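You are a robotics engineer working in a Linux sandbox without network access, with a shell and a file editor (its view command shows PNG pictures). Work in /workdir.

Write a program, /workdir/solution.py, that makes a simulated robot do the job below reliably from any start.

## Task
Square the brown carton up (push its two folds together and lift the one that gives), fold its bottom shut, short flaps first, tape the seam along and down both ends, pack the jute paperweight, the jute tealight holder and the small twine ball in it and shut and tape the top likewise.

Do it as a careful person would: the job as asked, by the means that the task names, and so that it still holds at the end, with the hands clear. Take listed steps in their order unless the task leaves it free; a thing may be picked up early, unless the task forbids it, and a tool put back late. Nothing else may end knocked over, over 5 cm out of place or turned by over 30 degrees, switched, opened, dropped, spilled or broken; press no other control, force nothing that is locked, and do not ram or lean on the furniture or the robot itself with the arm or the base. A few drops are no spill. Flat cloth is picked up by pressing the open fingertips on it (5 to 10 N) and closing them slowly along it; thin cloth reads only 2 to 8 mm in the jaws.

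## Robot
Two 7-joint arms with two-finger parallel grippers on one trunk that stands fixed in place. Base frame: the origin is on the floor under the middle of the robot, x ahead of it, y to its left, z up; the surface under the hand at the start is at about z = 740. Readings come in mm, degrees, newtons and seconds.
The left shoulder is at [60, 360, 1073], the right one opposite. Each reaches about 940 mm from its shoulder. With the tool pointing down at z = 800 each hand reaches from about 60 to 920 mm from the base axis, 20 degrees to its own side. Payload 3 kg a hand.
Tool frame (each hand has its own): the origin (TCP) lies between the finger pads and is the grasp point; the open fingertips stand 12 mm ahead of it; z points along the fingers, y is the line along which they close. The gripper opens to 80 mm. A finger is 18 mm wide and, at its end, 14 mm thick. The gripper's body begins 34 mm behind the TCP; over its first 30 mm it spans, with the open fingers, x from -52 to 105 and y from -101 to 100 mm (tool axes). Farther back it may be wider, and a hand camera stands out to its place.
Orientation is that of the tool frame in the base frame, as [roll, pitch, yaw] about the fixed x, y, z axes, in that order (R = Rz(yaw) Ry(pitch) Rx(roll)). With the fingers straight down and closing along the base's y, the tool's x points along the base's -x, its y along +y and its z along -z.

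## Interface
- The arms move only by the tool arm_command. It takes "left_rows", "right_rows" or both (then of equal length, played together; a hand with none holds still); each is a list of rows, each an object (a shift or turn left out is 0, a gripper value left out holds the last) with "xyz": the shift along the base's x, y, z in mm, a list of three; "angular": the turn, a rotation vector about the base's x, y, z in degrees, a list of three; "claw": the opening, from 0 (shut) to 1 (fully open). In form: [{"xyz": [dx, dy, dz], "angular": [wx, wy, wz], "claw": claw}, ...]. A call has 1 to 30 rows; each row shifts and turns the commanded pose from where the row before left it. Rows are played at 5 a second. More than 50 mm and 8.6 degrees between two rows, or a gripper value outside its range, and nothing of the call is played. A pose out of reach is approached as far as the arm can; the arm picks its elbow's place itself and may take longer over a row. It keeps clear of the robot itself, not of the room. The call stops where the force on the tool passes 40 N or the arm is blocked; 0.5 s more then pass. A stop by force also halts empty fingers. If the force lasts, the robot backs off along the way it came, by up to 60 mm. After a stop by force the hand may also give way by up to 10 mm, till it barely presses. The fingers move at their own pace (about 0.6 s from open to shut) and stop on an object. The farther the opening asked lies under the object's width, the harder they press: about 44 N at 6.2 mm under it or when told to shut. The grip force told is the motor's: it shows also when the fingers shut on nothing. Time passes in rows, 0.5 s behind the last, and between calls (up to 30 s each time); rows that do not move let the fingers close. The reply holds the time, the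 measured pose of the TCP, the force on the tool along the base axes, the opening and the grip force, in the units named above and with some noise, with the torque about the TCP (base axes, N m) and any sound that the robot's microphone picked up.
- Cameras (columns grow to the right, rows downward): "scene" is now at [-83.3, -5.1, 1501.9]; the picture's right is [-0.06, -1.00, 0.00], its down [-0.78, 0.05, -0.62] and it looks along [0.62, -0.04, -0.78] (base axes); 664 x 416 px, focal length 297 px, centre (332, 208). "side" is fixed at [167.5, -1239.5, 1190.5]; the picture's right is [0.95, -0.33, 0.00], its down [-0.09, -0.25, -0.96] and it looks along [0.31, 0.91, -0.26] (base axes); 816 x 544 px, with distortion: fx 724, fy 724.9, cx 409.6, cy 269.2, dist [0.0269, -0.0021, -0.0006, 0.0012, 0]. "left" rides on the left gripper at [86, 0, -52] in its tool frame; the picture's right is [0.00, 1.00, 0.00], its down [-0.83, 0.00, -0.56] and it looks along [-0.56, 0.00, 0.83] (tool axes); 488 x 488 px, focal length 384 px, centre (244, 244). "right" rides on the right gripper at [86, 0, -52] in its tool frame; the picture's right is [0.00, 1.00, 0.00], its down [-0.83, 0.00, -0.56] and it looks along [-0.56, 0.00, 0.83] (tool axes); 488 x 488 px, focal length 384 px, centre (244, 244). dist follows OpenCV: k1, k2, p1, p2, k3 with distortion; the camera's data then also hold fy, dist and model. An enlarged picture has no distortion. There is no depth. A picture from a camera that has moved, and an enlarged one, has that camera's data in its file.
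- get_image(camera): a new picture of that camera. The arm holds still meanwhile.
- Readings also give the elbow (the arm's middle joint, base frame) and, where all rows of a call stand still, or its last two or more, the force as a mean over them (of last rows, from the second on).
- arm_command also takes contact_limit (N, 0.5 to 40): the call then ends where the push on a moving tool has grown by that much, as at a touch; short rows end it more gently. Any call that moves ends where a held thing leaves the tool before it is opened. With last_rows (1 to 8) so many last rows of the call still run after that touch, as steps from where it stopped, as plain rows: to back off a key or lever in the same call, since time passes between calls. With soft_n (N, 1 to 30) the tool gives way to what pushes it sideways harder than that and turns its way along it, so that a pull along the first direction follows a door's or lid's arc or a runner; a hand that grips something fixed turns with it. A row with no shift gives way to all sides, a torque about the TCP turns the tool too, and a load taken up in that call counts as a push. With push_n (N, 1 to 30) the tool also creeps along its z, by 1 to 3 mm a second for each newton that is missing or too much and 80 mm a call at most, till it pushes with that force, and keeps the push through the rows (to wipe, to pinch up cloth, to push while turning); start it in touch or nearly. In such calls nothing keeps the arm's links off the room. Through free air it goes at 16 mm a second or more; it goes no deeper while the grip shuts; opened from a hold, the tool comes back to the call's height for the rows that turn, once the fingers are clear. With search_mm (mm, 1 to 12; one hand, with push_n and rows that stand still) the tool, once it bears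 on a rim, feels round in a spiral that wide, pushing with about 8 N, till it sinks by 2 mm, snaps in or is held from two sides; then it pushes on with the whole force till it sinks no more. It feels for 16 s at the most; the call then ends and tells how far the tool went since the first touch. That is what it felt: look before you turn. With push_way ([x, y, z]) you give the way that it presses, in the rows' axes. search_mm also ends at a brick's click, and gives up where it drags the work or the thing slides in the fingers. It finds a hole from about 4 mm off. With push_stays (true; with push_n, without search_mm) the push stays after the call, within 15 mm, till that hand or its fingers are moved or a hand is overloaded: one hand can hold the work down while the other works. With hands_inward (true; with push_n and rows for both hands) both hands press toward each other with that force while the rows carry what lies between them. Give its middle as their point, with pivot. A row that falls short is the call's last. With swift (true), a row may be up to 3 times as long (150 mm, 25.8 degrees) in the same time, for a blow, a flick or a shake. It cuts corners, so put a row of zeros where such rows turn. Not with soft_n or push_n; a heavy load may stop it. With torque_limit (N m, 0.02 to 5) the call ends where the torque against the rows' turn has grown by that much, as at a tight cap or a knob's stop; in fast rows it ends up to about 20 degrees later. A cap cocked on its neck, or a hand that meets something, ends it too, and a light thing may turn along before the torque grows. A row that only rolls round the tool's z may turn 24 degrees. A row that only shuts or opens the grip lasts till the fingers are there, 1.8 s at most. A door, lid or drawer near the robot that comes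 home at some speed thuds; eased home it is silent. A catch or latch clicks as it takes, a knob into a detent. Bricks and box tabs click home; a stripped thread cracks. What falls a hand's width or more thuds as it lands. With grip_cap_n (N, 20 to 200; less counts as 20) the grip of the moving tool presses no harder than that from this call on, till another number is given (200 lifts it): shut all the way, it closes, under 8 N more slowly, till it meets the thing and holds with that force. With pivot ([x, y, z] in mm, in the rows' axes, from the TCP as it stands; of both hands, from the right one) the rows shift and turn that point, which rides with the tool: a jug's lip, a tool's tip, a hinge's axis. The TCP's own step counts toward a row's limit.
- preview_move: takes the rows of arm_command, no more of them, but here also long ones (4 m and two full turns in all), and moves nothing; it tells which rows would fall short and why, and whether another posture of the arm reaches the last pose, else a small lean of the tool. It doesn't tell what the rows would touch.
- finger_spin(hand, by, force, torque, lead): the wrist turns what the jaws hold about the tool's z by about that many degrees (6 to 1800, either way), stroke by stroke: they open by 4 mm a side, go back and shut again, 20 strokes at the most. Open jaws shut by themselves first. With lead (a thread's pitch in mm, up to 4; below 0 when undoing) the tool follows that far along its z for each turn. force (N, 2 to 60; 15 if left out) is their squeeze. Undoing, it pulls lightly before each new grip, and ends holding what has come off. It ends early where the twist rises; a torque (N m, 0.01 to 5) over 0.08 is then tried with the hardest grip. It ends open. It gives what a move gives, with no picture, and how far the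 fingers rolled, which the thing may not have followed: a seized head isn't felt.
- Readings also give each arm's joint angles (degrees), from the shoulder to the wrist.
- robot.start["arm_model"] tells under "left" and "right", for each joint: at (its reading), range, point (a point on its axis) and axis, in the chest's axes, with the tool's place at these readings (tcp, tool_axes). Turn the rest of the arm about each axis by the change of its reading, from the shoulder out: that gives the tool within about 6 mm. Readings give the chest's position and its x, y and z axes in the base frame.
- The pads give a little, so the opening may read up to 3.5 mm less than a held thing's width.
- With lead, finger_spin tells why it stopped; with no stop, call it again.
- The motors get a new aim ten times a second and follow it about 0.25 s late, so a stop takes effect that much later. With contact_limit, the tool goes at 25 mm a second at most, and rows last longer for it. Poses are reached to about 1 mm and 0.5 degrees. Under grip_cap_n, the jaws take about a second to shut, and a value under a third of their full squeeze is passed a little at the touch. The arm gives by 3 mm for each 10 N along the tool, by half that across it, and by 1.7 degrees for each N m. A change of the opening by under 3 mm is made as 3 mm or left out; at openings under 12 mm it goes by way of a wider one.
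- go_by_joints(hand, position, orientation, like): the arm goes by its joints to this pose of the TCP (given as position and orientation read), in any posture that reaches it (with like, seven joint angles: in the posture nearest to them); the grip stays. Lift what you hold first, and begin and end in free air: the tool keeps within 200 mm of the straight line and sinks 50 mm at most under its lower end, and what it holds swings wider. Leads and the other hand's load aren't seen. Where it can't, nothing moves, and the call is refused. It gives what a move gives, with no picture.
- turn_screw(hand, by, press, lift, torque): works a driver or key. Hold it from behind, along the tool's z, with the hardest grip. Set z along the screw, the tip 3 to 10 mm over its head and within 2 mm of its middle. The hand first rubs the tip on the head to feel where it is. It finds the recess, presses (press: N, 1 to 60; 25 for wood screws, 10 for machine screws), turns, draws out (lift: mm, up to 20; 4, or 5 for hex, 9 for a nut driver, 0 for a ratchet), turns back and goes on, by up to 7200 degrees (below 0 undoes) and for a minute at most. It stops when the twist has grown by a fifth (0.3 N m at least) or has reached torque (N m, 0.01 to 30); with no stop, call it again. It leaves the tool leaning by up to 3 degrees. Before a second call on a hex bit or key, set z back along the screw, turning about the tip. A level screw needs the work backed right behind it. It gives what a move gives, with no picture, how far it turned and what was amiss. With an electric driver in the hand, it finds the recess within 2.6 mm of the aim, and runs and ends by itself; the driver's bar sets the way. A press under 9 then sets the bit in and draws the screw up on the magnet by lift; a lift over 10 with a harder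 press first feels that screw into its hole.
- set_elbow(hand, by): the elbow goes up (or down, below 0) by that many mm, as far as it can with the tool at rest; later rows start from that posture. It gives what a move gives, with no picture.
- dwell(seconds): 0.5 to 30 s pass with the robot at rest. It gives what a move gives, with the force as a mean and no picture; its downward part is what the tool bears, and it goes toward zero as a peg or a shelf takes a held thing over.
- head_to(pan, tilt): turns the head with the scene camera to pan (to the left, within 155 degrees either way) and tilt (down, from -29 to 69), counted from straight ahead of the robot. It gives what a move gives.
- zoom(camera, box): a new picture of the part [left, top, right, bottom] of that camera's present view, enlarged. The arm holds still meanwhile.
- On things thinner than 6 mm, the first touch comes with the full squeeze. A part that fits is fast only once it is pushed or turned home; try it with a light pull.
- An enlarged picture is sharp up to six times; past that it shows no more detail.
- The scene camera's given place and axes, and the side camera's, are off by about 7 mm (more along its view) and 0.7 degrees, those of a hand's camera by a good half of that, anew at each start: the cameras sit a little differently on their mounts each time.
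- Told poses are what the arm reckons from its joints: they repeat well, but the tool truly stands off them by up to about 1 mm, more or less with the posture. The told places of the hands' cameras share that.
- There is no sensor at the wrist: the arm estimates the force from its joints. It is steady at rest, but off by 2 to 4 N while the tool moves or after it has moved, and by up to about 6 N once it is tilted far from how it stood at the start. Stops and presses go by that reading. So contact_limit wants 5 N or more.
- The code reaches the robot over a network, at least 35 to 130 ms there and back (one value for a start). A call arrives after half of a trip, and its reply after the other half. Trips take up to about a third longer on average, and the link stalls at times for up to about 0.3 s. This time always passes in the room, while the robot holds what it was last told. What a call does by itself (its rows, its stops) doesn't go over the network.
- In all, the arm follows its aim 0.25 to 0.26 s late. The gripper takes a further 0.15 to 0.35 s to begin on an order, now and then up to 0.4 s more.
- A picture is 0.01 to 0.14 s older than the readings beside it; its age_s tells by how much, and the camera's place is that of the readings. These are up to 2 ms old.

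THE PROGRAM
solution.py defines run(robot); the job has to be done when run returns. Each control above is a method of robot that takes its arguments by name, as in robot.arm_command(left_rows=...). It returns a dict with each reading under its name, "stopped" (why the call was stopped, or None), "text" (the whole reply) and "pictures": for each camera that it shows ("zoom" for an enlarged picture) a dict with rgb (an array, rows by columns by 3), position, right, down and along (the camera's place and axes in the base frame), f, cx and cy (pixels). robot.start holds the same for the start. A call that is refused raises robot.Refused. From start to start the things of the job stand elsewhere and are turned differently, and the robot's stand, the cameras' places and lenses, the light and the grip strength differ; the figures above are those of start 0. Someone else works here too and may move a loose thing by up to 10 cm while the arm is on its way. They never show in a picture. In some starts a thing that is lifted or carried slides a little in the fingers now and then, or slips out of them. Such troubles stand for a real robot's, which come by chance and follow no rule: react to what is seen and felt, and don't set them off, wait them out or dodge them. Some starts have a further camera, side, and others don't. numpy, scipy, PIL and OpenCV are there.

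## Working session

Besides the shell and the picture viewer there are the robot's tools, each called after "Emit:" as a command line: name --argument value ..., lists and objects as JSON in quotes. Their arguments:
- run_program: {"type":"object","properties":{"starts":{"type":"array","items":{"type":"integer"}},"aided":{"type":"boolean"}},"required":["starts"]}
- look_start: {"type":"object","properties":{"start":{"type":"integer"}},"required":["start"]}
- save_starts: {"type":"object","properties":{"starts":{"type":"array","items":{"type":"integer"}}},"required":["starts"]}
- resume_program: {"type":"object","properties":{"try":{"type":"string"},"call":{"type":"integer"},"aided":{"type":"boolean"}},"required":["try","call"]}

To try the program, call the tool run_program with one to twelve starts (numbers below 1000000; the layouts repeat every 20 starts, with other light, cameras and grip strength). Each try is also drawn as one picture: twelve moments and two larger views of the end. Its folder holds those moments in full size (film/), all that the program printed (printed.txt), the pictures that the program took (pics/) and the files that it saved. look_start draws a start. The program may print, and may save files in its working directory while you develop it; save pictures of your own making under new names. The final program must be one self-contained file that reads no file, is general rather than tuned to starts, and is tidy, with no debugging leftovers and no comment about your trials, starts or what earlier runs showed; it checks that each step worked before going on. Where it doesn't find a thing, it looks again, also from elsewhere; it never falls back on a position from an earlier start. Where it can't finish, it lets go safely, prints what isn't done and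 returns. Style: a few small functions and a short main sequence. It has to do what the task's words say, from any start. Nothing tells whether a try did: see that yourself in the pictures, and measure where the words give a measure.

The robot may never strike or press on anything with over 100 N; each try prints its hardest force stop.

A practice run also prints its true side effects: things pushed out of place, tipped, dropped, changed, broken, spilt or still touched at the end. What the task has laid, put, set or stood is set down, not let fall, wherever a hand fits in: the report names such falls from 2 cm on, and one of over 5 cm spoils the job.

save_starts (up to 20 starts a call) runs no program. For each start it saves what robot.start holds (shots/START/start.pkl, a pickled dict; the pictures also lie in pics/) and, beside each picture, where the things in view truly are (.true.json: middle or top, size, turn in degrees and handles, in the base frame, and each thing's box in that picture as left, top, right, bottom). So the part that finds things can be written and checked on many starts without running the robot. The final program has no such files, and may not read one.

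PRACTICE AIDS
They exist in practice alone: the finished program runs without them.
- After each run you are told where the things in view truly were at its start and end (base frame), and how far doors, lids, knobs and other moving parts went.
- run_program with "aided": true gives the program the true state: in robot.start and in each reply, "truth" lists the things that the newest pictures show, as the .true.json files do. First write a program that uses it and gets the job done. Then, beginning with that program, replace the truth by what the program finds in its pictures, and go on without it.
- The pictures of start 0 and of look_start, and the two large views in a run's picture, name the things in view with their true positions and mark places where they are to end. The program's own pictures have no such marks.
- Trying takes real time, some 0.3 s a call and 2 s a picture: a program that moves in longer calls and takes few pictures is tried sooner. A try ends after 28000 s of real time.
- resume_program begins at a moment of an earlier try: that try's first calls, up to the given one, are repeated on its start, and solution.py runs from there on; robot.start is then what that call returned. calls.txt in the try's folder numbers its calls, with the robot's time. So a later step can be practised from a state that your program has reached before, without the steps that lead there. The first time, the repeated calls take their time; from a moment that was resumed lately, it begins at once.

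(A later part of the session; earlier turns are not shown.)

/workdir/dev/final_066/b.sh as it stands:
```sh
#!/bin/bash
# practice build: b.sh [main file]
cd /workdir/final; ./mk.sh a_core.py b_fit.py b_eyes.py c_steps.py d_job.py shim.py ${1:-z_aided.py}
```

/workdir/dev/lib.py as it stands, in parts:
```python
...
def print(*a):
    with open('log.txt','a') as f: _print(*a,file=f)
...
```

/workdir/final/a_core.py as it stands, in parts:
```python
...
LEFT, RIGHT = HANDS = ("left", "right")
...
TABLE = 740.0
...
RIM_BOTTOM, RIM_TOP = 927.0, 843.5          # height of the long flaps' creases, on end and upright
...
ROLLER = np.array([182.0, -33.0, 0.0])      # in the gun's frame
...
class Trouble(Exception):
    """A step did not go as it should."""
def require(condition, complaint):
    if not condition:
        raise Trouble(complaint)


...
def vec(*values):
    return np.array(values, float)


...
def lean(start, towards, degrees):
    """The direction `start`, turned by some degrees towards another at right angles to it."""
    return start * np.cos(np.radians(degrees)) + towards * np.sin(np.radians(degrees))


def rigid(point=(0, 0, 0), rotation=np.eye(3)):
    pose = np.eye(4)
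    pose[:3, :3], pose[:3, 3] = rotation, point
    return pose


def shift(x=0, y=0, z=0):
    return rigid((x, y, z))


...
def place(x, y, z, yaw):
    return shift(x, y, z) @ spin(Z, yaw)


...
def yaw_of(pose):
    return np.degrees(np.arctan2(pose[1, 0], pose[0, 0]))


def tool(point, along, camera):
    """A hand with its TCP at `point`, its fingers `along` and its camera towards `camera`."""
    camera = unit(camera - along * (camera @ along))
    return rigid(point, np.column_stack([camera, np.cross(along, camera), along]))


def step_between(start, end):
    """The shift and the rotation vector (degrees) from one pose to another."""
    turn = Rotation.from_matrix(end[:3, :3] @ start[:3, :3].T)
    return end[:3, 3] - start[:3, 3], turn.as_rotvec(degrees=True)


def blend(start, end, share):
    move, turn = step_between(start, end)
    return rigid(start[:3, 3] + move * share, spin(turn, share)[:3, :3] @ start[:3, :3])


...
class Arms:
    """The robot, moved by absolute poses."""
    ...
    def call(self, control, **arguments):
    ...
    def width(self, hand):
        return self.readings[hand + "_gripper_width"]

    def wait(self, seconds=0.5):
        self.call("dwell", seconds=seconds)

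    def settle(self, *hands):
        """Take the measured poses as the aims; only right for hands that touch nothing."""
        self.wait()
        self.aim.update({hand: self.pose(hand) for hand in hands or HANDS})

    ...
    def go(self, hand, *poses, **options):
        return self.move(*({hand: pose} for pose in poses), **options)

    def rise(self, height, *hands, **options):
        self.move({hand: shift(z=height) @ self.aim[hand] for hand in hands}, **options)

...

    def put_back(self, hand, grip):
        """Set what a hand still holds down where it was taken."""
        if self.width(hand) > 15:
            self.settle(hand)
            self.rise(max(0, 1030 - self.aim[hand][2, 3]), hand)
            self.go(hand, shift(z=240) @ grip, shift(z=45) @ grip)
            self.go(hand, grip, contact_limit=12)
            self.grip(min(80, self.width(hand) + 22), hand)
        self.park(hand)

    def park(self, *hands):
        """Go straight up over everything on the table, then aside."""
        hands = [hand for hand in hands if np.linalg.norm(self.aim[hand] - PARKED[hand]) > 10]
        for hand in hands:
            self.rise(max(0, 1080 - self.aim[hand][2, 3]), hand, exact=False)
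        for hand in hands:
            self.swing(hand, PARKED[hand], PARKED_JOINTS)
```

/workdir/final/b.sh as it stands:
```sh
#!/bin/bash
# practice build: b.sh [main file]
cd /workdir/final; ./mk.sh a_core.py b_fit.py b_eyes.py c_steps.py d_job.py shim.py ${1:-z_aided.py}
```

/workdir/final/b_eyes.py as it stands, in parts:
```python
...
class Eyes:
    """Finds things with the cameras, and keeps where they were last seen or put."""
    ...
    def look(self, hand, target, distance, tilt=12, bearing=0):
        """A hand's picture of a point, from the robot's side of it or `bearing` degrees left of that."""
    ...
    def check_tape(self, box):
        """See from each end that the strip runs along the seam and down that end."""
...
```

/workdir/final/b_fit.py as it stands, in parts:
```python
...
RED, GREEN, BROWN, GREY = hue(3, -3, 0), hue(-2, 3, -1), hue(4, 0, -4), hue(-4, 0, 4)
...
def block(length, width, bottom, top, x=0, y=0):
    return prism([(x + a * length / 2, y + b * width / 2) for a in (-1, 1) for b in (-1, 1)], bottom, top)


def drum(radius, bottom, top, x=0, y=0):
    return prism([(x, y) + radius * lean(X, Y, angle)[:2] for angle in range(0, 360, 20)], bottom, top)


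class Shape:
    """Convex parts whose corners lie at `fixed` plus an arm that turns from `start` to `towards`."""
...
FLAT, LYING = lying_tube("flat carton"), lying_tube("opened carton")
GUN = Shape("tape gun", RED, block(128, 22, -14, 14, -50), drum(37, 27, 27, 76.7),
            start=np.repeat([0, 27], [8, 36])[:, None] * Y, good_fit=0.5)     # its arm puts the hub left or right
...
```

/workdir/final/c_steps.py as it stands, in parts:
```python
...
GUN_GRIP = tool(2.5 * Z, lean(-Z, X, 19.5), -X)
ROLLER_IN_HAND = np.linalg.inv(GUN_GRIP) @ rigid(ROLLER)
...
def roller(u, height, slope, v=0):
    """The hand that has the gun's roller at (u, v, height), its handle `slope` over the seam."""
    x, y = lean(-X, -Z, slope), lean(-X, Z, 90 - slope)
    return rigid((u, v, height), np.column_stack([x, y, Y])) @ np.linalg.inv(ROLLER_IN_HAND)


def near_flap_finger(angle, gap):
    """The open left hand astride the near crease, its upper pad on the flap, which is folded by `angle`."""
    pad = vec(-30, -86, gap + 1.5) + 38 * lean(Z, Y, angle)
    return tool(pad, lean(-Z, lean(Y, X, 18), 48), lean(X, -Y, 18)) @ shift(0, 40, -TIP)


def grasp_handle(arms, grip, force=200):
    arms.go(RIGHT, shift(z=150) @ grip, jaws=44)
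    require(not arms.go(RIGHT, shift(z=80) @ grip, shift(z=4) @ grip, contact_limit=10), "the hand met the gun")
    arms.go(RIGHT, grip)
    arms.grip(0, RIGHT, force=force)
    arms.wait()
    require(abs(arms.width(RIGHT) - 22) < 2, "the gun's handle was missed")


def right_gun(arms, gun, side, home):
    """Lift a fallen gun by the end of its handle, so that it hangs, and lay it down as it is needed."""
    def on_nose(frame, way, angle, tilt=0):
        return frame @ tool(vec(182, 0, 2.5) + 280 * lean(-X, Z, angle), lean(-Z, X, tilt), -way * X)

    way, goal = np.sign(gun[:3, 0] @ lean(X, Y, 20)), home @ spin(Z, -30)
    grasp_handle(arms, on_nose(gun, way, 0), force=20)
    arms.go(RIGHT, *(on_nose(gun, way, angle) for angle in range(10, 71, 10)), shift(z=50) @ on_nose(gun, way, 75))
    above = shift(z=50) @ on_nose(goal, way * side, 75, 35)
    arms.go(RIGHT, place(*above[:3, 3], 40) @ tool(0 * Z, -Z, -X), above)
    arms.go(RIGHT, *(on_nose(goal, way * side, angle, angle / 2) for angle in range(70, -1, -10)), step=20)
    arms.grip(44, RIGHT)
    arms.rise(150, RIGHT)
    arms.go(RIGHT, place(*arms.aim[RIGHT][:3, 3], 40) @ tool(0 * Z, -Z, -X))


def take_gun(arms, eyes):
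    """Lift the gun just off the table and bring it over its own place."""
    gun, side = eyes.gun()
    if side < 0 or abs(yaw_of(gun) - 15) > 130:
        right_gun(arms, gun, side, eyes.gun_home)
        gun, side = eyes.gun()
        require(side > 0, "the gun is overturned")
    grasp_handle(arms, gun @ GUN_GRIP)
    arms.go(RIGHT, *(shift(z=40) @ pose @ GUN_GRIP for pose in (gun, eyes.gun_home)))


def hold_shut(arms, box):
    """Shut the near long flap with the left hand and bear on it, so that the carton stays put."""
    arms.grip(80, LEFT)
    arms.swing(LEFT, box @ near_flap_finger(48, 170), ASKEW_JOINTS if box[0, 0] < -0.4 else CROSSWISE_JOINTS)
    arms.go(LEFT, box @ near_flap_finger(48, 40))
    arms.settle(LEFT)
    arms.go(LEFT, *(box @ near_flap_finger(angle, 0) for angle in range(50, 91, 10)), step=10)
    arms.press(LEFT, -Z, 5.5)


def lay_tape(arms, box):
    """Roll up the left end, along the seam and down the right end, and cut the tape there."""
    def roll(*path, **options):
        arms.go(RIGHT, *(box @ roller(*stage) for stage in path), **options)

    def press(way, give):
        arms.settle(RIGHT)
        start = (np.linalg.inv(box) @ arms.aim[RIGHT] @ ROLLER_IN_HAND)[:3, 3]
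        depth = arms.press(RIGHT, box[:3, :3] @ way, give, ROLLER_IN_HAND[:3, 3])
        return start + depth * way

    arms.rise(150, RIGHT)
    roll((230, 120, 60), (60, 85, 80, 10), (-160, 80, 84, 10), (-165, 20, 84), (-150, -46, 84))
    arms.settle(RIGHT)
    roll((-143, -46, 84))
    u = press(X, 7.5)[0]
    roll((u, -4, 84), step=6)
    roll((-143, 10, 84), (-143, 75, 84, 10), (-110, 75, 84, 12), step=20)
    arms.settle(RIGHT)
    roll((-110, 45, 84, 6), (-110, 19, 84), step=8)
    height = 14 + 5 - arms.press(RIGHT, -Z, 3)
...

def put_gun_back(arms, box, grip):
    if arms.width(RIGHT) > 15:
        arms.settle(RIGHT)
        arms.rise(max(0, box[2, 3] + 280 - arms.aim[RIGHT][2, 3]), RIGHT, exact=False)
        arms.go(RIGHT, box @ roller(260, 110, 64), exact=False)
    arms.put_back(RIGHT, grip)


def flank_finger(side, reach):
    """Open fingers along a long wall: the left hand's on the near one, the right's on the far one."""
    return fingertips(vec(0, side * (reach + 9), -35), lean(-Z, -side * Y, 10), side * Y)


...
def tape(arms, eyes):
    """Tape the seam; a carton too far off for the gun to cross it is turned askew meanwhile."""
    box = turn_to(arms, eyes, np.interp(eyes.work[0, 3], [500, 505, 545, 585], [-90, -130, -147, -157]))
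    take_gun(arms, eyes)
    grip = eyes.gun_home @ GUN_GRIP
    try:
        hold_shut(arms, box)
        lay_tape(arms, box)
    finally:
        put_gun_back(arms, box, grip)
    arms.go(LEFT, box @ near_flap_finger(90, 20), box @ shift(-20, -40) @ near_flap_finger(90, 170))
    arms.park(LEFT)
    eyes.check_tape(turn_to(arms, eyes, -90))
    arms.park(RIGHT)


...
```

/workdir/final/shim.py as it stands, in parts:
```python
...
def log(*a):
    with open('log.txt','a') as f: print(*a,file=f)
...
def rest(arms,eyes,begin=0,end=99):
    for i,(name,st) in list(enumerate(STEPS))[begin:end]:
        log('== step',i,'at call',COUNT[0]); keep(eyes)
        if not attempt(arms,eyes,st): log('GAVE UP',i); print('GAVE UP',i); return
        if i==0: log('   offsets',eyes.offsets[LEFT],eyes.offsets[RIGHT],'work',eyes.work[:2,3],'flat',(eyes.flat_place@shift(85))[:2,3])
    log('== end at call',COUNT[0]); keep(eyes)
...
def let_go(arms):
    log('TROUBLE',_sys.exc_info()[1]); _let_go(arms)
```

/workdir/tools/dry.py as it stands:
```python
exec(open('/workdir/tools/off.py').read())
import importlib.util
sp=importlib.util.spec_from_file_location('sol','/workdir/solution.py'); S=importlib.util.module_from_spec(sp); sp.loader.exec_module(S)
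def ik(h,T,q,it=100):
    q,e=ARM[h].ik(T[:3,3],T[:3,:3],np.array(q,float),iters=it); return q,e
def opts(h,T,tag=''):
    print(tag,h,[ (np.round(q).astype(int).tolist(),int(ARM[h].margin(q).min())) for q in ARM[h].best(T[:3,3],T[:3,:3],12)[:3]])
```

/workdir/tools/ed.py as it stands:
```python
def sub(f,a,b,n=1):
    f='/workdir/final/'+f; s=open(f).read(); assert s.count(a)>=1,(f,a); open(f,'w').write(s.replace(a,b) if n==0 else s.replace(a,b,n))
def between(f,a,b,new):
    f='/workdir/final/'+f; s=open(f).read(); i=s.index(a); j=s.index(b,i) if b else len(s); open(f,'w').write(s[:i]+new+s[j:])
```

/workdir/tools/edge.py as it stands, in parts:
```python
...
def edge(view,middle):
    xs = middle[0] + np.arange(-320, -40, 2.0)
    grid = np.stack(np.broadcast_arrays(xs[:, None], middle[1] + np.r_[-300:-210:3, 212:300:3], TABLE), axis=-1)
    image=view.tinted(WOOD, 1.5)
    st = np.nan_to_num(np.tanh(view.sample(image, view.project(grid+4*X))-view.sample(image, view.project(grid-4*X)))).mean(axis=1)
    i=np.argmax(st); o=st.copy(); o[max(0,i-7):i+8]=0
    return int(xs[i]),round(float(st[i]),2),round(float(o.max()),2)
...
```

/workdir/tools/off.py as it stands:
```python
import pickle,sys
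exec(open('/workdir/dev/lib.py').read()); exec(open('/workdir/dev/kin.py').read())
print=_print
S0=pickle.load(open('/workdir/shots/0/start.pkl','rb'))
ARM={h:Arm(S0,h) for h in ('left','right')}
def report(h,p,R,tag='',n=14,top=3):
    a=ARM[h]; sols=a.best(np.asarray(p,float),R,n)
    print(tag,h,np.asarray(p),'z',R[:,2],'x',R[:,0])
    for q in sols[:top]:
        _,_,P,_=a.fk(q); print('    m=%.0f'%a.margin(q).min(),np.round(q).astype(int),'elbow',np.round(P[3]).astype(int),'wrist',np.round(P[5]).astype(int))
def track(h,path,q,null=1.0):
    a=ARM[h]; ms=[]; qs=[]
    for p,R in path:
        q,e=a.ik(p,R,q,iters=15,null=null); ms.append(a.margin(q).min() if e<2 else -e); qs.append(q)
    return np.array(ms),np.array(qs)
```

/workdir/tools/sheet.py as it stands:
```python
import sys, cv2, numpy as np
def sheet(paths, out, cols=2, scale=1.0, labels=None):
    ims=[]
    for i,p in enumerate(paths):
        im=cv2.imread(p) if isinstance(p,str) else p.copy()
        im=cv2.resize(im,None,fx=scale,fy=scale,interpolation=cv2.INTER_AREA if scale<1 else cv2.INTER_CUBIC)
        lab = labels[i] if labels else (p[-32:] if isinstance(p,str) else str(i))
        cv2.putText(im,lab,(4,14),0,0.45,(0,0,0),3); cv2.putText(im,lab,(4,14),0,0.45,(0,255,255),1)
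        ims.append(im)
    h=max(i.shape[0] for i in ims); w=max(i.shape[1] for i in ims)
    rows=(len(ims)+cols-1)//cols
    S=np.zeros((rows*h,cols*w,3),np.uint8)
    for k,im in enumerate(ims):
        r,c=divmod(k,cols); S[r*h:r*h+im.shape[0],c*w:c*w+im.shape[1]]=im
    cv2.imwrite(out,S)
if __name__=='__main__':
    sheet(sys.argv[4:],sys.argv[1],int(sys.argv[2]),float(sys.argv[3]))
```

Emit:
resume_program --try "066_start18" --call 206 --aided true

```text
start 18: the program ran to its end; ended at 477 s after 52 calls; force stops 0; side effects: none; picture: runs/067_start18/film.png
truly, at the start (base frame, mm): brown carton middle [503.0, -152.0, 742.0], turned -88.0 degrees; jute paperweight middle [526.0, 142.0, 765.0], turned 110.0 degrees; brown carton inside top [459.0, -153.0, 828.0], turned -88.0 degrees; jute tealight holder middle [620.0, 176.0, 769.0], turned 110.0 degrees; small twine ball middle [432.0, 107.0, 770.0], turned 110.0 degrees; project board middle [526.0, 142.0, 744.0], turned 110.0 degrees; brown carton back wall middle [508.0, -321.0, 752.0], turned to 178.0 degrees (shut 90.0, open 0.0); brown carton back bottom flap middle [414.0, -324.0, 752.0], turned to 0.0 degrees (shut 90.0, open 0.0); brown carton right bottom flap middle [419.0, -359.0, 745.0], turned to -0.0 degrees (shut 90.0, open 0.0); brown carton right wall middle [509.0, -357.0, 745.0], turned to 2.0 degrees (shut 90.0, open 0.0); brown carton back top flap middle [602.0, -319.0, 752.0], turned to 0.0 degrees (shut 90.0, open 0.0); brown carton front bottom flap middle [409.0, -154.0, 742.0], turned to 0.0 degrees (shut 90.0, open 0.0); brown carton left bottom flap middle [412.0, -119.0, 749.0], turned to 0.0 degrees (shut 90.0, open 0.0); brown carton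 left wall middle [502.0, -116.0, 749.0], turned to 2.0 degrees (shut 90.0, open 0.0); brown carton front top flap middle [597.0, -149.0, 742.0], turned to 0.0 degrees (shut 90.0, open 0.0); brown carton left top flap middle [592.0, -114.0, 749.0], turned to 0.0 degrees (shut 90.0, open 0.0)
truly, at the end (base frame, mm): brown carton middle [444.0, -179.0, 742.0], turned -110.0 degrees; jute paperweight middle [526.0, 142.0, 765.0], turned 110.0 degrees; brown carton inside top [402.0, -164.0, 828.0], turned -110.0 degrees; jute tealight holder middle [620.0, 176.0, 769.0], turned 110.0 degrees; small twine ball middle [432.0, 107.0, 770.0], turned 110.0 degrees; red tape gun middle [498.0, -565.0, 769.0], turned -13.0 degrees; brown carton right top flap middle [477.0, -353.0, 822.0], turned to -0.0 degrees (shut 90.0, open 0.0); brown carton right wall middle [392.0, -322.0, 822.0], turned to 68.9 degrees (shut 90.0, open 0.0); brown carton back top flap middle [511.0, -268.0, 904.0], turned to 0.0 degrees (shut 90.0, open 0.0); brown carton back wall middle [423.0, -236.0, 904.0], turned to 111.1 degrees (shut 90.0, open 0.0); brown carton right bottom flap middle [308.0, -292.0, 822.0], turned to -0.0 degrees (shut 90.0, open 0.0); brown carton back bottom flap middle [335.0, -205.0, 904.0], turned to 0.4 degrees (shut 90.0, open 0.0); lining kit tray middle [610.0, 658.0, 758.0], turned -90.0 degrees
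truly, parts that move: brown carton back wall turns from 90 (shut) to 0 (open) degrees: 178 at the start, 51.1 to 178 on the way, 111.1 at the end; brown carton back bottom flap turns from 90 (shut) to 0 (open) degrees: 0 at the start, 0 to 0.4 on the way, 0.4 at the end; brown carton right bottom flap turns from 90 (shut) to 0 (open) degrees: -0 at the start, -0 to -0 on the way, -0 at the end; brown carton right wall turns from 90 (shut) to 0 (open) degrees: 2 at the start, 2 to 128.9 on the way, 68.9 at the end; brown carton back top flap turns from 90 (shut) to 0 (open) degrees: 0 at the start, 0 to 0 on the way, 0 at the end; brown carton front bottom flap turns from 90 (shut) to 0 (open) degrees: 0 at the start, 0 to 0.2 on the way, 0.2 at the end; brown carton left bottom flap turns from 90 (shut) to 0 (open) degrees: 0 at the start, 0 to 2 on the way, 1.5 at the end; brown carton left wall turns from 90 (shut) to 0 (open) degrees: 2 at the start, 2 to 128.9 on the way, 68.9 at the end
```

```bash
cd /workdir && grep -v "look:\|view:" runs/067_start18/log.txt | sed 's/|.*HEARD/HEARD/; s/|.*STOP/STOP/; s/ |.*//' | cut -c1-150; ls runs/067_start18/pics; python3 tools/sheet.py view/a.png 3 0.7 $(ls runs/067_start18/pics/*right.png | tail -6)
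```

```text
1 resumed:1045 dwe L[384 -180 1071] F[-2 1 0] w76.1 R[350 -600 1080] F[0 -1 -2] w16.0
2 arm L[384 -180 1080] F[-2 2 -1] w76.1
3 go_ L[350 600 1079] F[0 1 -2] w76.1
4 arm L[351 600 1080] F[-1 1 -2] w76.1
   fit tape gun 0.87 [ 442. -565.  770.   18.   22.] err 
   fit tape gun 0.79 [ 442. -566.  769.   17.    0.] err [-0.3  0.5 -1.4  0.4  0. ]
GUN 1 [ 477. -538.  769.] yaw 17 tilt 0 {}
11 grasp_handle:747 arm R[348 -594 923] F[0 0 0] w44.0
12 grasp_handle:748 arm R[348 -594 776] F[0 0 -2] w44.0
13 grasp_handle:749 arm R[348 -595 773] F[0 0 -2] w44.0
14 grasp_handle:750 arm R[348 -594 773] F[-1 0 -2] w22.0
15 grasp_handle:751 dwe L[351 600 1080] F[-1 1 -3] w76.1 R[348 -594 773] F[-2 1 0] w22.0
16 right_gun:762 arm R[546 -532 1093] F[1 -1 -5] w22.0
17 right_gun:764 arm R[549 -589 1093] F[-1 -1 -5] w22.0
18 right_gun:765 arm R[346 -544 773] F[-1 1 -1] w22.0
19 right_gun:766 arm R[346 -544 773] F[0 1 -2] w44.0
20 right_gun:767 arm R[346 -544 923] F[0 0 -1] w44.0
21 right_gun:768 arm R[346 -544 922] F[2 1 0] w44.0
   fit tape gun 0.58 [ 449. -560.  766.  -13.  160.] err 
   fit tape gun 0.47 [ 450. -559.  766.  -13.  180.] err [  9.3  35.6  -5.    0.3 180. ]
28 find:402 arm R[436 -582 1080] F[1 0 -1] w80.0
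29 find:402 go_ R[350 -600 1080] F[0 1 -1] w80.0
30 find:402 arm R[351 -600 1080] F[0 1 -1] w80.0
31 search:388 hea
   fit tape gun 0.65 [ 431. -542.  770.  -16.  180.] err [ -9.1  51.    0.   -2.6 180. ]
   fit tape gun 0.51 [ 450. -555.  766.  -13.  180.] err [ 10.3  36.7  -5.   -0.  180. ]
GUN -1 [ 484. -584.  767.] yaw -13 tilt 176 {}
36 grasp_handle:747 arm R[356 -532 923] F[0 -1 0] w44.0
37 grasp_handle:748 arm R[356 -532 776] F[-1 1 2] w44.0
38 grasp_handle:749 arm R[356 -532 773] F[-1 0 2] w44.0
39 grasp_handle:750 arm R[356 -532 772] F[-1 0 2] w21.8
40 grasp_handle:751 dwe L[351 599 1081] F[-1 1 -2] w76.1 R[356 -532 772] F[-1 0 2] w21.8
41 right_gun:762 arm R[559 -579 1093] F[0 0 -5] w22.0
42 right_gun:764 arm R[550 -589 1092] F[1 0 -4] w22.0
43 right_gun:765 arm R[348 -544 772] F[-2 0 0] w22.0
44 right_gun:766 arm R[348 -544 772] F[-1 0 0] w44.0
45 right_gun:767 arm R[348 -544 922] F[0 0 -1] w44.0
46 right_gun:768 arm R[348 -544 922] F[0 1 -1] w44.0
   fit tape gun 0.87 [ 453. -570.  770.  -12.   23.] err 
   fit tape gun 0.81 [ 453. -571.  768.  -13.    0.] err [-0.6  1.1 -2.7 -0.2  0. ]
GUN 1 [ 498. -565.  769.] yaw -13 tilt 0 {}
252_right.json
252_right.png
255_right.json
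255_right.png
271_right.json
271_right.png
274_right.json
274_right.png
279_scene.json
279_scene.png
282_right.json
282_right.png
297_right.json
297_right.png
300_right.json
300_right.png
```

View /workdir/view/a.png

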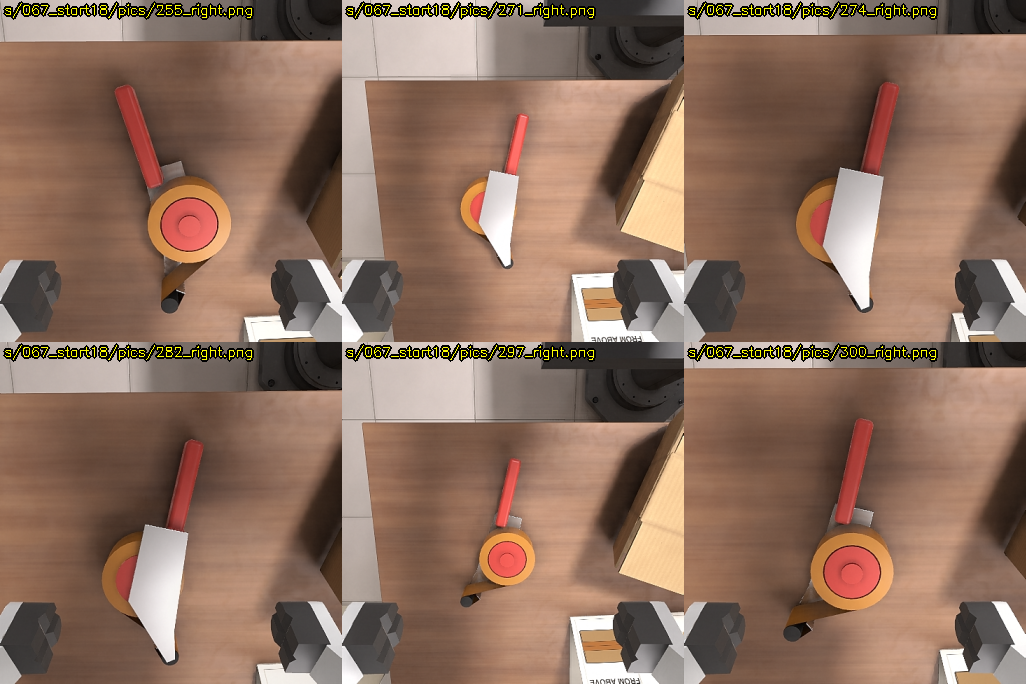

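```bash
cd /workdir && cat > /tmp/e.py <<'P'
exec(open('/workdir/tools/ed.py').read())
between('b_fit.py','GUN = Shape(','BOARD = ','''HUB, HUB_OVERTURNED = drum(37, 27, 27, 76.7, 27), drum(10, 20, 20, 24, -54) * (3.2, 1, 1)
GUN = Shape("tape gun", RED, block(128, 22, -14, 14, -50), (HUB + HUB_OVERTURNED) / 2,
            start=np.vstack([np.zeros((8, 3)), (HUB - HUB_OVERTURNED) / 2]), good_fit=0.45)
''')
sub('c_steps.py','''def near_flap_finger(''','''def tipping(home, box):
    """The hand's way from the gun lying over its place to the gun upright beside the carton, kept low."""
    ends = shift(z=40) @ home @ rigid(ROLLER), box @ roller(215, TABLE + 60 - box[2, 3], 60) @ ROLLER_IN_HAND
    return [blend(*ends, share) @ np.linalg.inv(ROLLER_IN_HAND) for share in np.linspace(0, 1, 9)]


def near_flap_finger(''')
P
python3 /tmp/e.py
cat > final/z_exp.py <<'P'


def run(robot):
    arms = Arms(robot); eyes = Eyes(arms)
    rest(arms, eyes, 0, 1)
    box=shift(z=RIM_BOTTOM-TABLE)@eyes.work; home=eyes.gun_home
    low=tipping(home,box); old=[shift(z=150)@home@GUN_GRIP, box@roller(230,120,60)]
    tests=[('low3',low[:4]),('low5',low[:6]),('low8',low),('low7',low[:8]),('mid',low+[box@roller(215,-30,60)]),('old4',[old[0],blend(*old,.27)]),('top',low+[box@roller(215,85,60)]),('old9',[old[0],blend(*old,.6)]),('old15',old),('end',[])]
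    for tag,path in tests:
        try:
            take_gun(arms,eyes)
            if not path: break
            arms.go(RIGHT,*path)
            arms.call('arm_command',right_rows=[{'claw':1}]); arms.wait(2); arms.settle(); arms.park(RIGHT)
            eyes.look(RIGHT,home[:3,3],520)
            g=NEW.get('red tape gun')
            log('DROP',tag,'home',home[:2,3].round(),*((np.array(g['centre']).round(),'yaw %.0f tilt %.0f'%(g['yaw'],g['tilt'])) if g else ('unseen',)))
        except Trouble as e:
            log('DROPFAIL',tag,e); let_go(arms)
            if 'found' in str(e): break
P
final/b.sh z_exp.py
```

```text
(no output)
```

Emit:
run_program --starts '[18,7,9]' --aided true

```text
start 18: the program ran to its end; ended at 360 s after 283 calls; force stops 0; side effects: none; picture: runs/068_start18/film.png
truly, at the start (base frame, mm): brown carton middle [503.0, -152.0, 742.0], turned -88.0 degrees; jute paperweight middle [526.0, 142.0, 765.0], turned 110.0 degrees; brown carton inside top [459.0, -153.0, 828.0], turned -88.0 degrees; jute tealight holder middle [620.0, 176.0, 769.0], turned 110.0 degrees; small twine ball middle [432.0, 107.0, 770.0], turned 110.0 degrees; project board middle [526.0, 142.0, 744.0], turned 110.0 degrees; brown carton back wall middle [508.0, -321.0, 752.0], turned to 178.0 degrees (shut 90.0, open 0.0); brown carton back bottom flap middle [414.0, -324.0, 752.0], turned to 0.0 degrees (shut 90.0, open 0.0); brown carton right bottom flap middle [419.0, -359.0, 745.0], turned to -0.0 degrees (shut 90.0, open 0.0); brown carton right wall middle [509.0, -357.0, 745.0], turned to 2.0 degrees (shut 90.0, open 0.0); brown carton back top flap middle [602.0, -319.0, 752.0], turned to 0.0 degrees (shut 90.0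, open 0.0); brown carton front bottom flap middle [409.0, -154.0, 742.0], turned to 0.0 degrees (shut 90.0, open 0.0); brown carton left bottom flap middle [412.0, -119.0, 749.0], turned to 0.0 degrees (shut 90.0, open 0.0); brown carton left wall middle [502.0, -116.0, 749.0], turned to 2.0 degrees (shut 90.0, open 0.0); brown carton front top flap middle [597.0, -149.0, 742.0], turned to 0.0 degrees (shut 90.0, open 0.0); brown carton left top flap middle [592.0, -114.0, 749.0], turned to 0.0 degrees (shut 90.0, open 0.0)
truly, at the end (base frame, mm): brown carton middle [509.0, -144.0, 746.0], turned -90.0 degrees; jute paperweight middle [526.0, 142.0, 765.0], turned 110.0 degrees; brown carton inside top [464.0, -147.0, 833.0], turned -90.0 degrees; jute tealight holder middle [620.0, 176.0, 769.0], turned 110.0 degrees; small twine ball middle [432.0, 107.0, 770.0], turned 110.0 degrees; red tape gun middle [344.0, -467.0, 773.0], turned 23.0 degrees; brown carton right bottom flap middle [418.0, -349.0, 742.0], turned to -0.0 degrees (shut 90.0, open 0.0); lining kit tray middle [610.0, 658.0, 758.0], turned -90.0 degrees; brown carton back bottom flap middle [414.0, -314.0, 750.0], turned to 0.4 degrees (shut 90.0, open 0.0); brown carton right wall middle [508.0, -350.0, 742.0], turned to 2.0 degrees (shut 90.0, open 0.0)
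truly, parts that move: brown carton back wall turns from 90 (shut) to 0 (open) degrees: 178 at the start, 178 to 178 on the way, 178 at the end; brown carton back bottom flap turns from 90 (shut) to 0 (open) degrees: 0 at the start, 0 to 0.4 on the way, 0.4 at the end; brown carton right bottom flap turns from 90 (shut) to 0 (open) degrees: -0 at the start, -0 to -0 on the way, -0 at the end; brown carton right wall turns from 90 (shut) to 0 (open) degrees: 2 at the start, 2 to 2 on the way, 2 at the end; brown carton back top flap turns from 90 (shut) to 0 (open) degrees: 0 at the start, 0 to 0.1 on the way, 0.1 at the end; brown carton front bottom flap turns from 90 (shut) to 0 (open) degrees: 0 at the start, 0 to 0.8 on the way, 0.8 at the end; brown carton left bottom flap turns from 90 (shut) to 0 (open) degrees: 0 at the start, -0.8 to 0 on the way, -0.8 at the end; brown carton left wall turns from 90 (shut) to 0 (open) degrees: 2 at the start, 2 to 2 on the way, 2 at the end

start 7: the program ran to its end; ended at 340 s after 275 calls; force stops 0; side effects: none; picture: runs/068_start7/film.png
truly, at the start (base frame, mm): brown carton middle [470.0, -140.0, 742.0], turned -90.0 degrees; jute paperweight middle [566.0, 148.0, 765.0], turned 98.0 degrees; brown carton inside top [425.0, -140.0, 828.0], turned -90.0 degrees; jute tealight holder middle [665.0, 162.0, 769.0], turned 98.0 degrees; small twine ball middle [467.0, 134.0, 770.0], turned 98.0 degrees; brown carton left wall middle [470.0, -105.0, 749.0], turned to 2.0 degrees (shut 90.0, open 0.0); brown carton front top flap middle [564.0, -140.0, 742.0], turned to 0.0 degrees (shut 90.0, open 0.0); brown carton left top flap middle [560.0, -105.0, 749.0], turned to 0.0 degrees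 (shut 90.0, open 0.0); brown carton back wall middle [470.0, -310.0, 752.0], turned to 178.0 degrees (shut 90.0, open 0.0); brown carton back top flap middle [564.0, -310.0, 752.0], turned to 0.0 degrees (shut 90.0, open 0.0); brown carton front bottom flap middle [376.0, -140.0, 742.0], turned to 0.0 degrees (shut 90.0, open 0.0); brown carton left bottom flap middle [380.0, -105.0, 749.0], turned to 0.0 degrees (shut 90.0, open 0.0); brown carton back bottom flap middle [376.0, -310.0, 752.0], turned to 0.0 degrees (shut 90.0, open 0.0); project board middle [566.0, 148.0, 744.0], turned 98.0 degrees; carton leaflet middle [765.0, -195.0, 873.0], turned -90.0 degrees; red tape gun middle [500.0, -530.0, 769.0], turned 0.0 degrees
truly, at the end (base frame, mm): brown carton middle [469.0, -132.0, 746.0], turned -91.0 degrees; jute paperweight middle [566.0, 148.0, 765.0], turned 98.0 degrees; brown carton inside top [424.0, -134.0, 833.0], turned -91.0 degrees; jute tealight holder middle [665.0, 162.0, 769.0], turned 98.0 degrees; small twine ball middle [467.0, 134.0, 770.0], turned 98.0 degrees; red tape gun middle [317.0, -438.0, 770.0], turned 12.0 degrees; lining kit tray middle [610.0, 708.0, 758.0], turned -90.0 degrees; brown carton right wall middle [467.0, -337.0, 742.0], turned to 2.0 degrees (shut 90.0, open 0.0); brown carton back bottom flap middle [373.0, -301.0, 750.0], turned to 0.4 degrees (shut 90.0, open 0.0)
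truly, parts that move: brown carton left wall turns from 90 (shut) to 0 (open) degrees: 2 at the start, 2 to 2 on the way, 2 at the end; brown carton front top flap turns from 90 (shut) to 0 (open) degrees: 0 at the start, 0 to 0 on the way, 0 at the end; brown carton left top flap turns from 90 (shut) to 0 (open) degrees: 0 at the start, 0 to 0 on the way, 0 at the end; brown carton back wall turns from 90 (shut) to 0 (open) degrees: 178 at the start, 178 to 178 on the way, 178 at the end; brown carton back top flap turns from 90 (shut) to 0 (open) degrees: 0 at the start, 0 to 0.3 on the way, 0.3 at the end; brown carton front bottom flap turns from 90 (shut) to 0 (open) degrees: 0 at the start, 0 to 0.4 on the way, 0.4 at the end; brown carton left bottom flap turns from 90 (shut) to 0 (open) degrees: 0 at the start, -0.2 to 0.4 on the way, -0.2 at the end; brown carton back bottom flap turns from 90 (shut) to 0 (open) degrees: 0 at the start, 0 to 0.4 on the way, 0.4 at the end

start 9: the program ran to its end; ended at 167 s after 123 calls; force stops 0; side effects: tape gun on the floor; picture: runs/068_start9/film.png
truly, at the start (base frame, mm): brown carton middle [547.0, -174.0, 742.0], turned -72.0 degrees; jute paperweight middle [628.0, 199.0, 765.0], turned -84.0 degrees; brown carton inside top [504.0, -188.0, 828.0], turned -72.0 degrees; jute tealight holder middle [528.0, 188.0, 769.0], turned -84.0 degrees; small twine ball middle [727.0, 209.0, 770.0], turned -84.0 degrees; brown carton left bottom flap middle [450.0, -169.0, 749.0], turned to 0.0 degrees (shut 90.0, open 0.0); brown carton front bottom flap middle [458.0, -203.0, 742.0], turned to 0.0 degrees (shut 90.0, open 0.0); project board middle [628.0, 199.0, 744.0], turned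 -84.0 degrees; brown carton left wall middle [536.0, -141.0, 749.0], turned to 2.0 degrees (shut 90.0, open 0.0); brown carton back bottom flap middle [511.0, -365.0, 752.0], turned to 0.0 degrees (shut 90.0, open 0.0); brown carton back wall middle [600.0, -335.0, 752.0], turned to 178.0 degrees (shut 90.0, open 0.0); brown carton right bottom flap middle [525.0, -397.0, 745.0], turned to -0.0 degrees (shut 90.0, open 0.0); brown carton right wall middle [611.0, -369.0, 745.0], turned to 2.0 degrees (shut 90.0, open 0.0); brown carton left top flap middle [621.0, -113.0, 749.0], turned to 0.0 degrees (shut 90.0, open 0.0); brown carton front top flap middle [636.0, -145.0, 742.0], turned to 0.0 degrees (shut 90.0, open 0.0); brown carton back top flap middle [689.0, -306.0, 752.0], turned to 0.0 degrees (shut 90.0, open 0.0)
truly, at the end (base frame, mm): brown carton middle [543.0, -160.0, 742.0], turned -71.0 degrees; jute paperweight middle [628.0, 199.0, 765.0], turned -84.0 degrees; brown carton inside top [501.0, -174.0, 829.0], turned -71.0 degrees; jute tealight holder middle [528.0, 188.0, 769.0], turned -84.0 degrees; small twine ball middle [727.0, 209.0, 770.0], turned -84.0 degrees; brown carton right bottom flap middle [524.0, -383.0, 745.0], turned to -0.2 degrees (shut 90.0, open 0.0); brown carton back bottom flap middle [509.0, -351.0, 751.0], turned to 0.5 degrees (shut 90.0, open 0.0)
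truly, parts that move: brown carton left bottom flap turns from 90 (shut) to 0 (open) degrees: 0 at the start, -0.3 to 0.4 on the way, -0.3 at the end; brown carton front bottom flap turns from 90 (shut) to 0 (open) degrees: 0 at the start, -0.1 to 0.7 on the way, 0.7 at the end; brown carton left wall turns from 90 (shut) to 0 (open) degrees: 2 at the start, 2 to 2 on the way, 2 at the end; brown carton back bottom flap turns from 90 (shut) to 0 (open) degrees: 0 at the start, 0 to 0.5 on the way, 0.5 at the end; brown carton back wall turns from 90 (shut) to 0 (open) degrees: 178 at the start, 178 to 178 on the way, 178 at the end; brown carton right bottom flap turns from 90 (shut) to 0 (open) degrees: -0 at the start, -0.2 to -0 on the way, -0.2 at the end; brown carton right wall turns from 90 (shut) to 0 (open) degrees: 2 at the start, 2 to 2 on the way, 2 at the end; brown carton left top flap turns from 90 (shut) to 0 (open) degrees: 0 at the start, 0 to 0.1 on the way, 0.1 at the end
```

```bash
cd /workdir; for s in 18 7 9; do echo "-- $s $(grep offsets runs/068_start$s/log.txt | sed 's/.*work/work/')"; grep "DROP" runs/068_start$s/log.txt | cut -c1-130; done; grep "fit tape" runs/068_start18/log.txt | awk '{printf "%s ", $4}'
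```

```text
-- 18 work [ 385.  -219.3] flat [ 375.  -228.3]
DROP low3 home [ 442. -566.] [ 388. -556.  769.] yaw 32 tilt 0
DROP low5 home [ 442. -566.] [ 344. -467.  773.] yaw 23 tilt 5
DROPFAIL low8 the right hand fell short
DROPFAIL low7 the right hand fell short
DROPFAIL mid the right hand fell short
DROPFAIL old4 the right hand fell short
DROPFAIL top the right hand fell short
DROPFAIL old9 the right hand fell short
DROPFAIL old15 the right hand fell short
DROPFAIL end the right hand fell short
-- 7 work [ 385. -170.] flat [ 440.  -215.3]
DROP low3 home [ 458. -546.] [ 403. -516.  769.] yaw 23 tilt 0
DROP low5 home [ 458. -546.] [ 317. -438.  770.] yaw 12 tilt 174
DROPFAIL low8 the right hand fell short
DROPFAIL low7 the right hand fell short
DROPFAIL mid the right hand fell short
DROPFAIL old4 the right hand fell short
DROPFAIL top the right hand fell short
DROPFAIL old9 the right hand fell short
DROPFAIL old15 the right hand fell short
DROPFAIL end the right hand fell short
-- 9 work [ 500.6 -220.2] flat [ 465.8 -242.2]
DROP low3 home [ 591. -533.] [ 509. -511.  771.] yaw 17 tilt 2
DROP low5 home [ 591. -533.] unseen
DROPFAIL low8 the tape gun was not found
0.93 0.87 0.77 0.87 0.77 0.84 0.86 0.74 0.72 0.84 0.69 0.73 0.85 0.74 0.73 0.84 0.65 0.73 0.84 0.68 0.72 0.85 0.69 0.73 0.85 0.73 0.72 0.85 0.65 0.72 0.84 0.65 
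```

```bash
cd /workdir; for s in 18 7; do grep -B8 -m1 "DROPFAIL" runs/068_start$s/log.txt | grep -v "dwe\|get" | sed 's/ |.*//' | cut -c1-120 | tail -5; n=$(grep -B1 -m1 "DROPFAIL" runs/068_start$s/log.txt | head -1 | cut -d' ' -f1); grep "^$n " runs/068_start$s/joints.txt; done; cat > /tmp/m9.py <<'P'
exec(open('/workdir/tools/dry.py').read())
for x,y in ((400,-550),(330,-500),(300,-480),(260,-460),(220,-450),(200,-540)):
    out=[]
    for sl in (19.5,0,-20):
        g=S.place(x,y,772,15)@S.tool(0*S.Z,S.lean(-S.Z,S.X,sl),-S.X)
        q=[-13,-33,-25,148,-15,63,-27]; q[0]*=-1;q[2]*=-1;q[4]*=-1;q[6]*=-1; es=[]
        for T in (S.shift(z=150)@g,g):
            q,e=ik('right',T,q,300); es.append((int(e),int(q[3])))
        out.append((sl,es))
    print(x,y,out)
P
python3 /tmp/m9.py
```

```text
106 look:382 arm R[297 -480 1040] F[1 0 0] w79.9
   fit tape gun 0.69 [ 311. -499.  774.   22.    0.] err [-1.7 -0.   4.  -0.8  0. ]
109 grasp_handle:754 arm R[311 -499 928] F[0 -1 0] w43.9
110 grasp_handle:755 arm R[312 -500 920] F[0 -1 -1] w43.9
DROPFAIL low8 the right hand fell short
110 [-14.0, -33.8, -23.3, 147.4, -14.4, 64.8, -27.4] [-95.3, -87.4, 74.0, 173.9, 90.2, 95.9, -109.6]
   fit tape gun 0.82 [ 274. -429.  766.   11.  200.] err [ -6.   34.2  -5.   -0.8 199.8]
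106 look:382 arm R[267 -447 1034] F[0 1 -2] w80.0
   fit tape gun 0.78 [ 274. -428.  766.   12.  180.] err [ -5.8  35.3  -5.   -0.2 180. ]
109 grasp_handle:754 arm R[224 -449 980] F[-1 3 0] w44.0
DROPFAIL low8 the right hand fell short
109 [-13.6, -33.3, -23.5, 146.8, -14.0, 65.3, -27.5] [-77.7, -98.6, 59.1, 173.7, 48.8, 104.4, -80.9]
400 -550 [(19.5, [(0, 161), (0, 149)]), (0, [(0, 157), (0, 148)]), (-20, [(0, 146), (0, 144)])]
330 -500 [(19.5, [(20, 174), (0, 160)]), (0, [(0, 167), (0, 160)]), (-20, [(0, 159), (0, 159)])]
300 -480 [(19.5, [(146, 174), (0, 164)]), (0, [(0, 173), (0, 165)]), (-20, [(0, 164), (0, 159)])]
260 -460 [(19.5, [(334, 174), (375, 170)]), (0, [(122, 174), (0, 171)]), (-20, [(0, 170), (0, 166)])]
220 -450 [(19.5, [(269, 174), (315, 174)]), (0, [(301, 174), (475, 174)]), (-20, [(49, 174), (0, 173)])]
200 -540 [(19.5, [(237, 174), (0, 169)]), (0, [(107, 174), (0, 171)]), (-20, [(0, 173), (0, 168)])]
```

```bash
cd /workdir && cat > /tmp/e.py <<'P'
exec(open('/workdir/tools/ed.py').read())
between('c_steps.py','def tipping(','def near_flap_finger(','''def tipping(home, box):
    """The hand's way from over the gun's place to upright beside the carton: low, and far from the table's edge."""
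    x = min(box[0, 3] + 120, np.interp(yaw_of(box), [-157, -130, -90], [760, 640, 530]))
    upright = place(x, box[1, 3] - 240, TABLE, yaw_of(box)) @ roller(0, 55, 25)
    ends = shift(z=40) @ home @ rigid(ROLLER), upright @ ROLLER_IN_HAND
    return [blend(*ends, share) @ np.linalg.inv(ROLLER_IN_HAND) for share in np.linspace(0, 1, 9)]


''')
between('c_steps.py','def grasp_handle(','def hold_shut(','''def grasp_handle(arms, grip, force=200):
    arms.go(RIGHT, shift(z=100) @ grip, jaws=44)
    require(not arms.go(RIGHT, shift(z=4) @ grip, contact_limit=10), "the hand met the gun")
    arms.go(RIGHT, grip)
    arms.grip(0, RIGHT, force=force)
    arms.wait()
    require(abs(arms.width(RIGHT) - 22) < 2, "the gun's handle was missed")


def release_handle(arms):
    arms.grip(44, RIGHT)
    arms.rise(100, RIGHT)
    arms.go(RIGHT, place(*arms.aim[RIGHT][:3, 3] + (60, 0, 50), 20) @ tool(0 * Z, -Z, -X))


def drag_gun(arms, gun, home):
    """Drag the gun to its place and turn it, by a quarter at most, the way it lay there."""
    turn = np.clip(yaw_of(np.linalg.inv(gun) @ home), -90, 90)
    way = np.sign(np.cos(np.radians(yaw_of(gun) + turn / 2 - 20)))
    grip = tool(vec(-25, 0, 2.5), lean(-Z, -X, 20 * gun[0, 0]), -way * X)
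    grasp_handle(arms, gun @ grip)
    arms.go(RIGHT, shift(z=4) @ gun @ grip, place(*home[:3, 3] + 4 * Z, yaw_of(gun) + turn) @ grip, step=15, turn=5)
    release_handle(arms)


def right_gun(arms, gun, home):
    """Lift the overturned gun by the end of its handle, so that it hangs, and lay it down on its other side."""
    def on_nose(frame, way, angle, tilt):
        return frame @ tool(vec(182, 0, 2.5) + 280 * lean(-X, Z, angle), lean(-Z, X, tilt), -way * X)

    goal = home @ place(50, 0, 0, -30)
    above = shift(z=50) @ on_nose(goal, -1, 75, 35)
    grasp_handle(arms, on_nose(gun, 1, 0, -15), force=20)
    arms.go(RIGHT, *(on_nose(gun, 1, angle, -15) for angle in range(10, 71, 10)), shift(z=50) @ on_nose(gun, 1, 75, 0),
            place(*above[:3, 3], 60) @ tool(0 * Z, -Z, -X), above)
    arms.go(RIGHT, *(on_nose(goal, -1, angle, angle / 2) for angle in range(70, -1, -10)), step=20)
    release_handle(arms)


def gun_at_home(arms, eyes, play=30):
    """The gun's pose, after bringing it back to within `play` of its place if it has fallen or been moved."""
    for _ in range(5):
        gun, side = eyes.gun()
        move, turn = map(np.linalg.norm, step_between(gun, eyes.gun_home))
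        if move > play or turn > 20:
            drag_gun(arms, gun, eyes.gun_home)
        elif side < 0:
            right_gun(arms, gun, eyes.gun_home)
        else:
            return gun
    raise Trouble("the gun did not get back to its place")


''')
between('c_steps.py','def put_gun_back(','def flank_finger(','''def put_gun_back(arms, box, home):
    """Lay the gun down at its place; from the carton's far end or top it first goes over the carton."""
    arms.settle(RIGHT)
    if arms.width(RIGHT) > 15:
        if (np.linalg.inv(box) @ arms.aim[RIGHT])[0, 3] < 180:
            arms.rise(max(0, box[2, 3] + 280 - arms.aim[RIGHT][2, 3]), RIGHT, exact=False)
            arms.go(RIGHT, box @ roller(260, 110, 64), exact=False)
        arms.go(RIGHT, *tipping(home, box)[::-1])
        arms.go(RIGHT, home @ GUN_GRIP, contact_limit=12)
        arms.grip(44, RIGHT)
        arms.rise(100, RIGHT)
    arms.park(RIGHT)


''')
between('a_core.py','    def put_back(','    def park(','')
sub('c_steps.py','    arms.rise(150, RIGHT)\n    roll((230','    roll((230')
between('c_steps.py','    take_gun(arms, eyes)\n','    eyes.check_tape(','''    grip = gun_at_home(arms, eyes) @ GUN_GRIP
    grasp_handle(arms, grip)
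    hold_shut(arms, box)
    try:
        arms.go(RIGHT, shift(z=40) @ grip, *tipping(eyes.gun_home, box))
        lay_tape(arms, box)
    finally:
        with suppress(Trouble):
            put_gun_back(arms, box, eyes.gun_home)
        arms.go(LEFT, box @ near_flap_finger(90, 20), box @ shift(-20, -40) @ near_flap_finger(90, 170))
        arms.park(LEFT)
    gun_at_home(arms, eyes)
''')
sub('c_steps.py','def gun_at_home(arms, eyes, play=30):\n    """The gun\'s pose, after bringing it back to within `play` of its place','def gun_at_home(arms, eyes):\n    """The gun\'s pose, after bringing it back to its place')
sub('c_steps.py','move > play','move > 35')
P
python3 /tmp/e.py
cat > final/z_exp.py <<'P'


def run(robot):
    arms = Arms(robot); eyes = Eyes(arms)
    rest(arms, eyes, 0, 1)
    home=eyes.gun_home; box=place(*eyes.work[:2,3],RIM_BOTTOM,np.interp(eyes.work[0, 3], [500, 505, 545, 585], [-90, -130, -147, -157]))
    low=tipping(home,box); hi=box@roller(230,120,60)
    tests=[('low4',low[:5]),('low6',low[:7]),('low8',low),('r3',low+[blend(low[-1],hi,.3)]),('r6',low+[blend(low[-1],hi,.6)]),('r10',low+[hi]),('r5',low+[blend(low[-1],hi,.5)]),('r8',low+[blend(low[-1],hi,.8)]),('end',[])]
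    for tag,path in tests:
        try:
            grip=gun_at_home(arms,eyes)@GUN_GRIP
            if not path: break
            grasp_handle(arms,grip)
            arms.go(RIGHT,shift(z=40)@grip,*path)
            arms.call('arm_command',right_rows=[{'claw':1}]); arms.wait(2); arms.settle(); arms.park(RIGHT)
            eyes.look(RIGHT,home[:3,3],520)
            g=NEW.get('red tape gun')
            log('DROP',tag,'home',home[:2,3].round(),*((np.array(g['centre']).round(),'yaw %.0f tilt %.0f'%(g['yaw'],g['tilt'])) if g else ('unseen',)))
        except Trouble as e:
            log('DROPFAIL',tag,e); let_go(arms)
            if 'found' in str(e): break
P
final/b.sh z_exp.py
```

```text
(no output)
```

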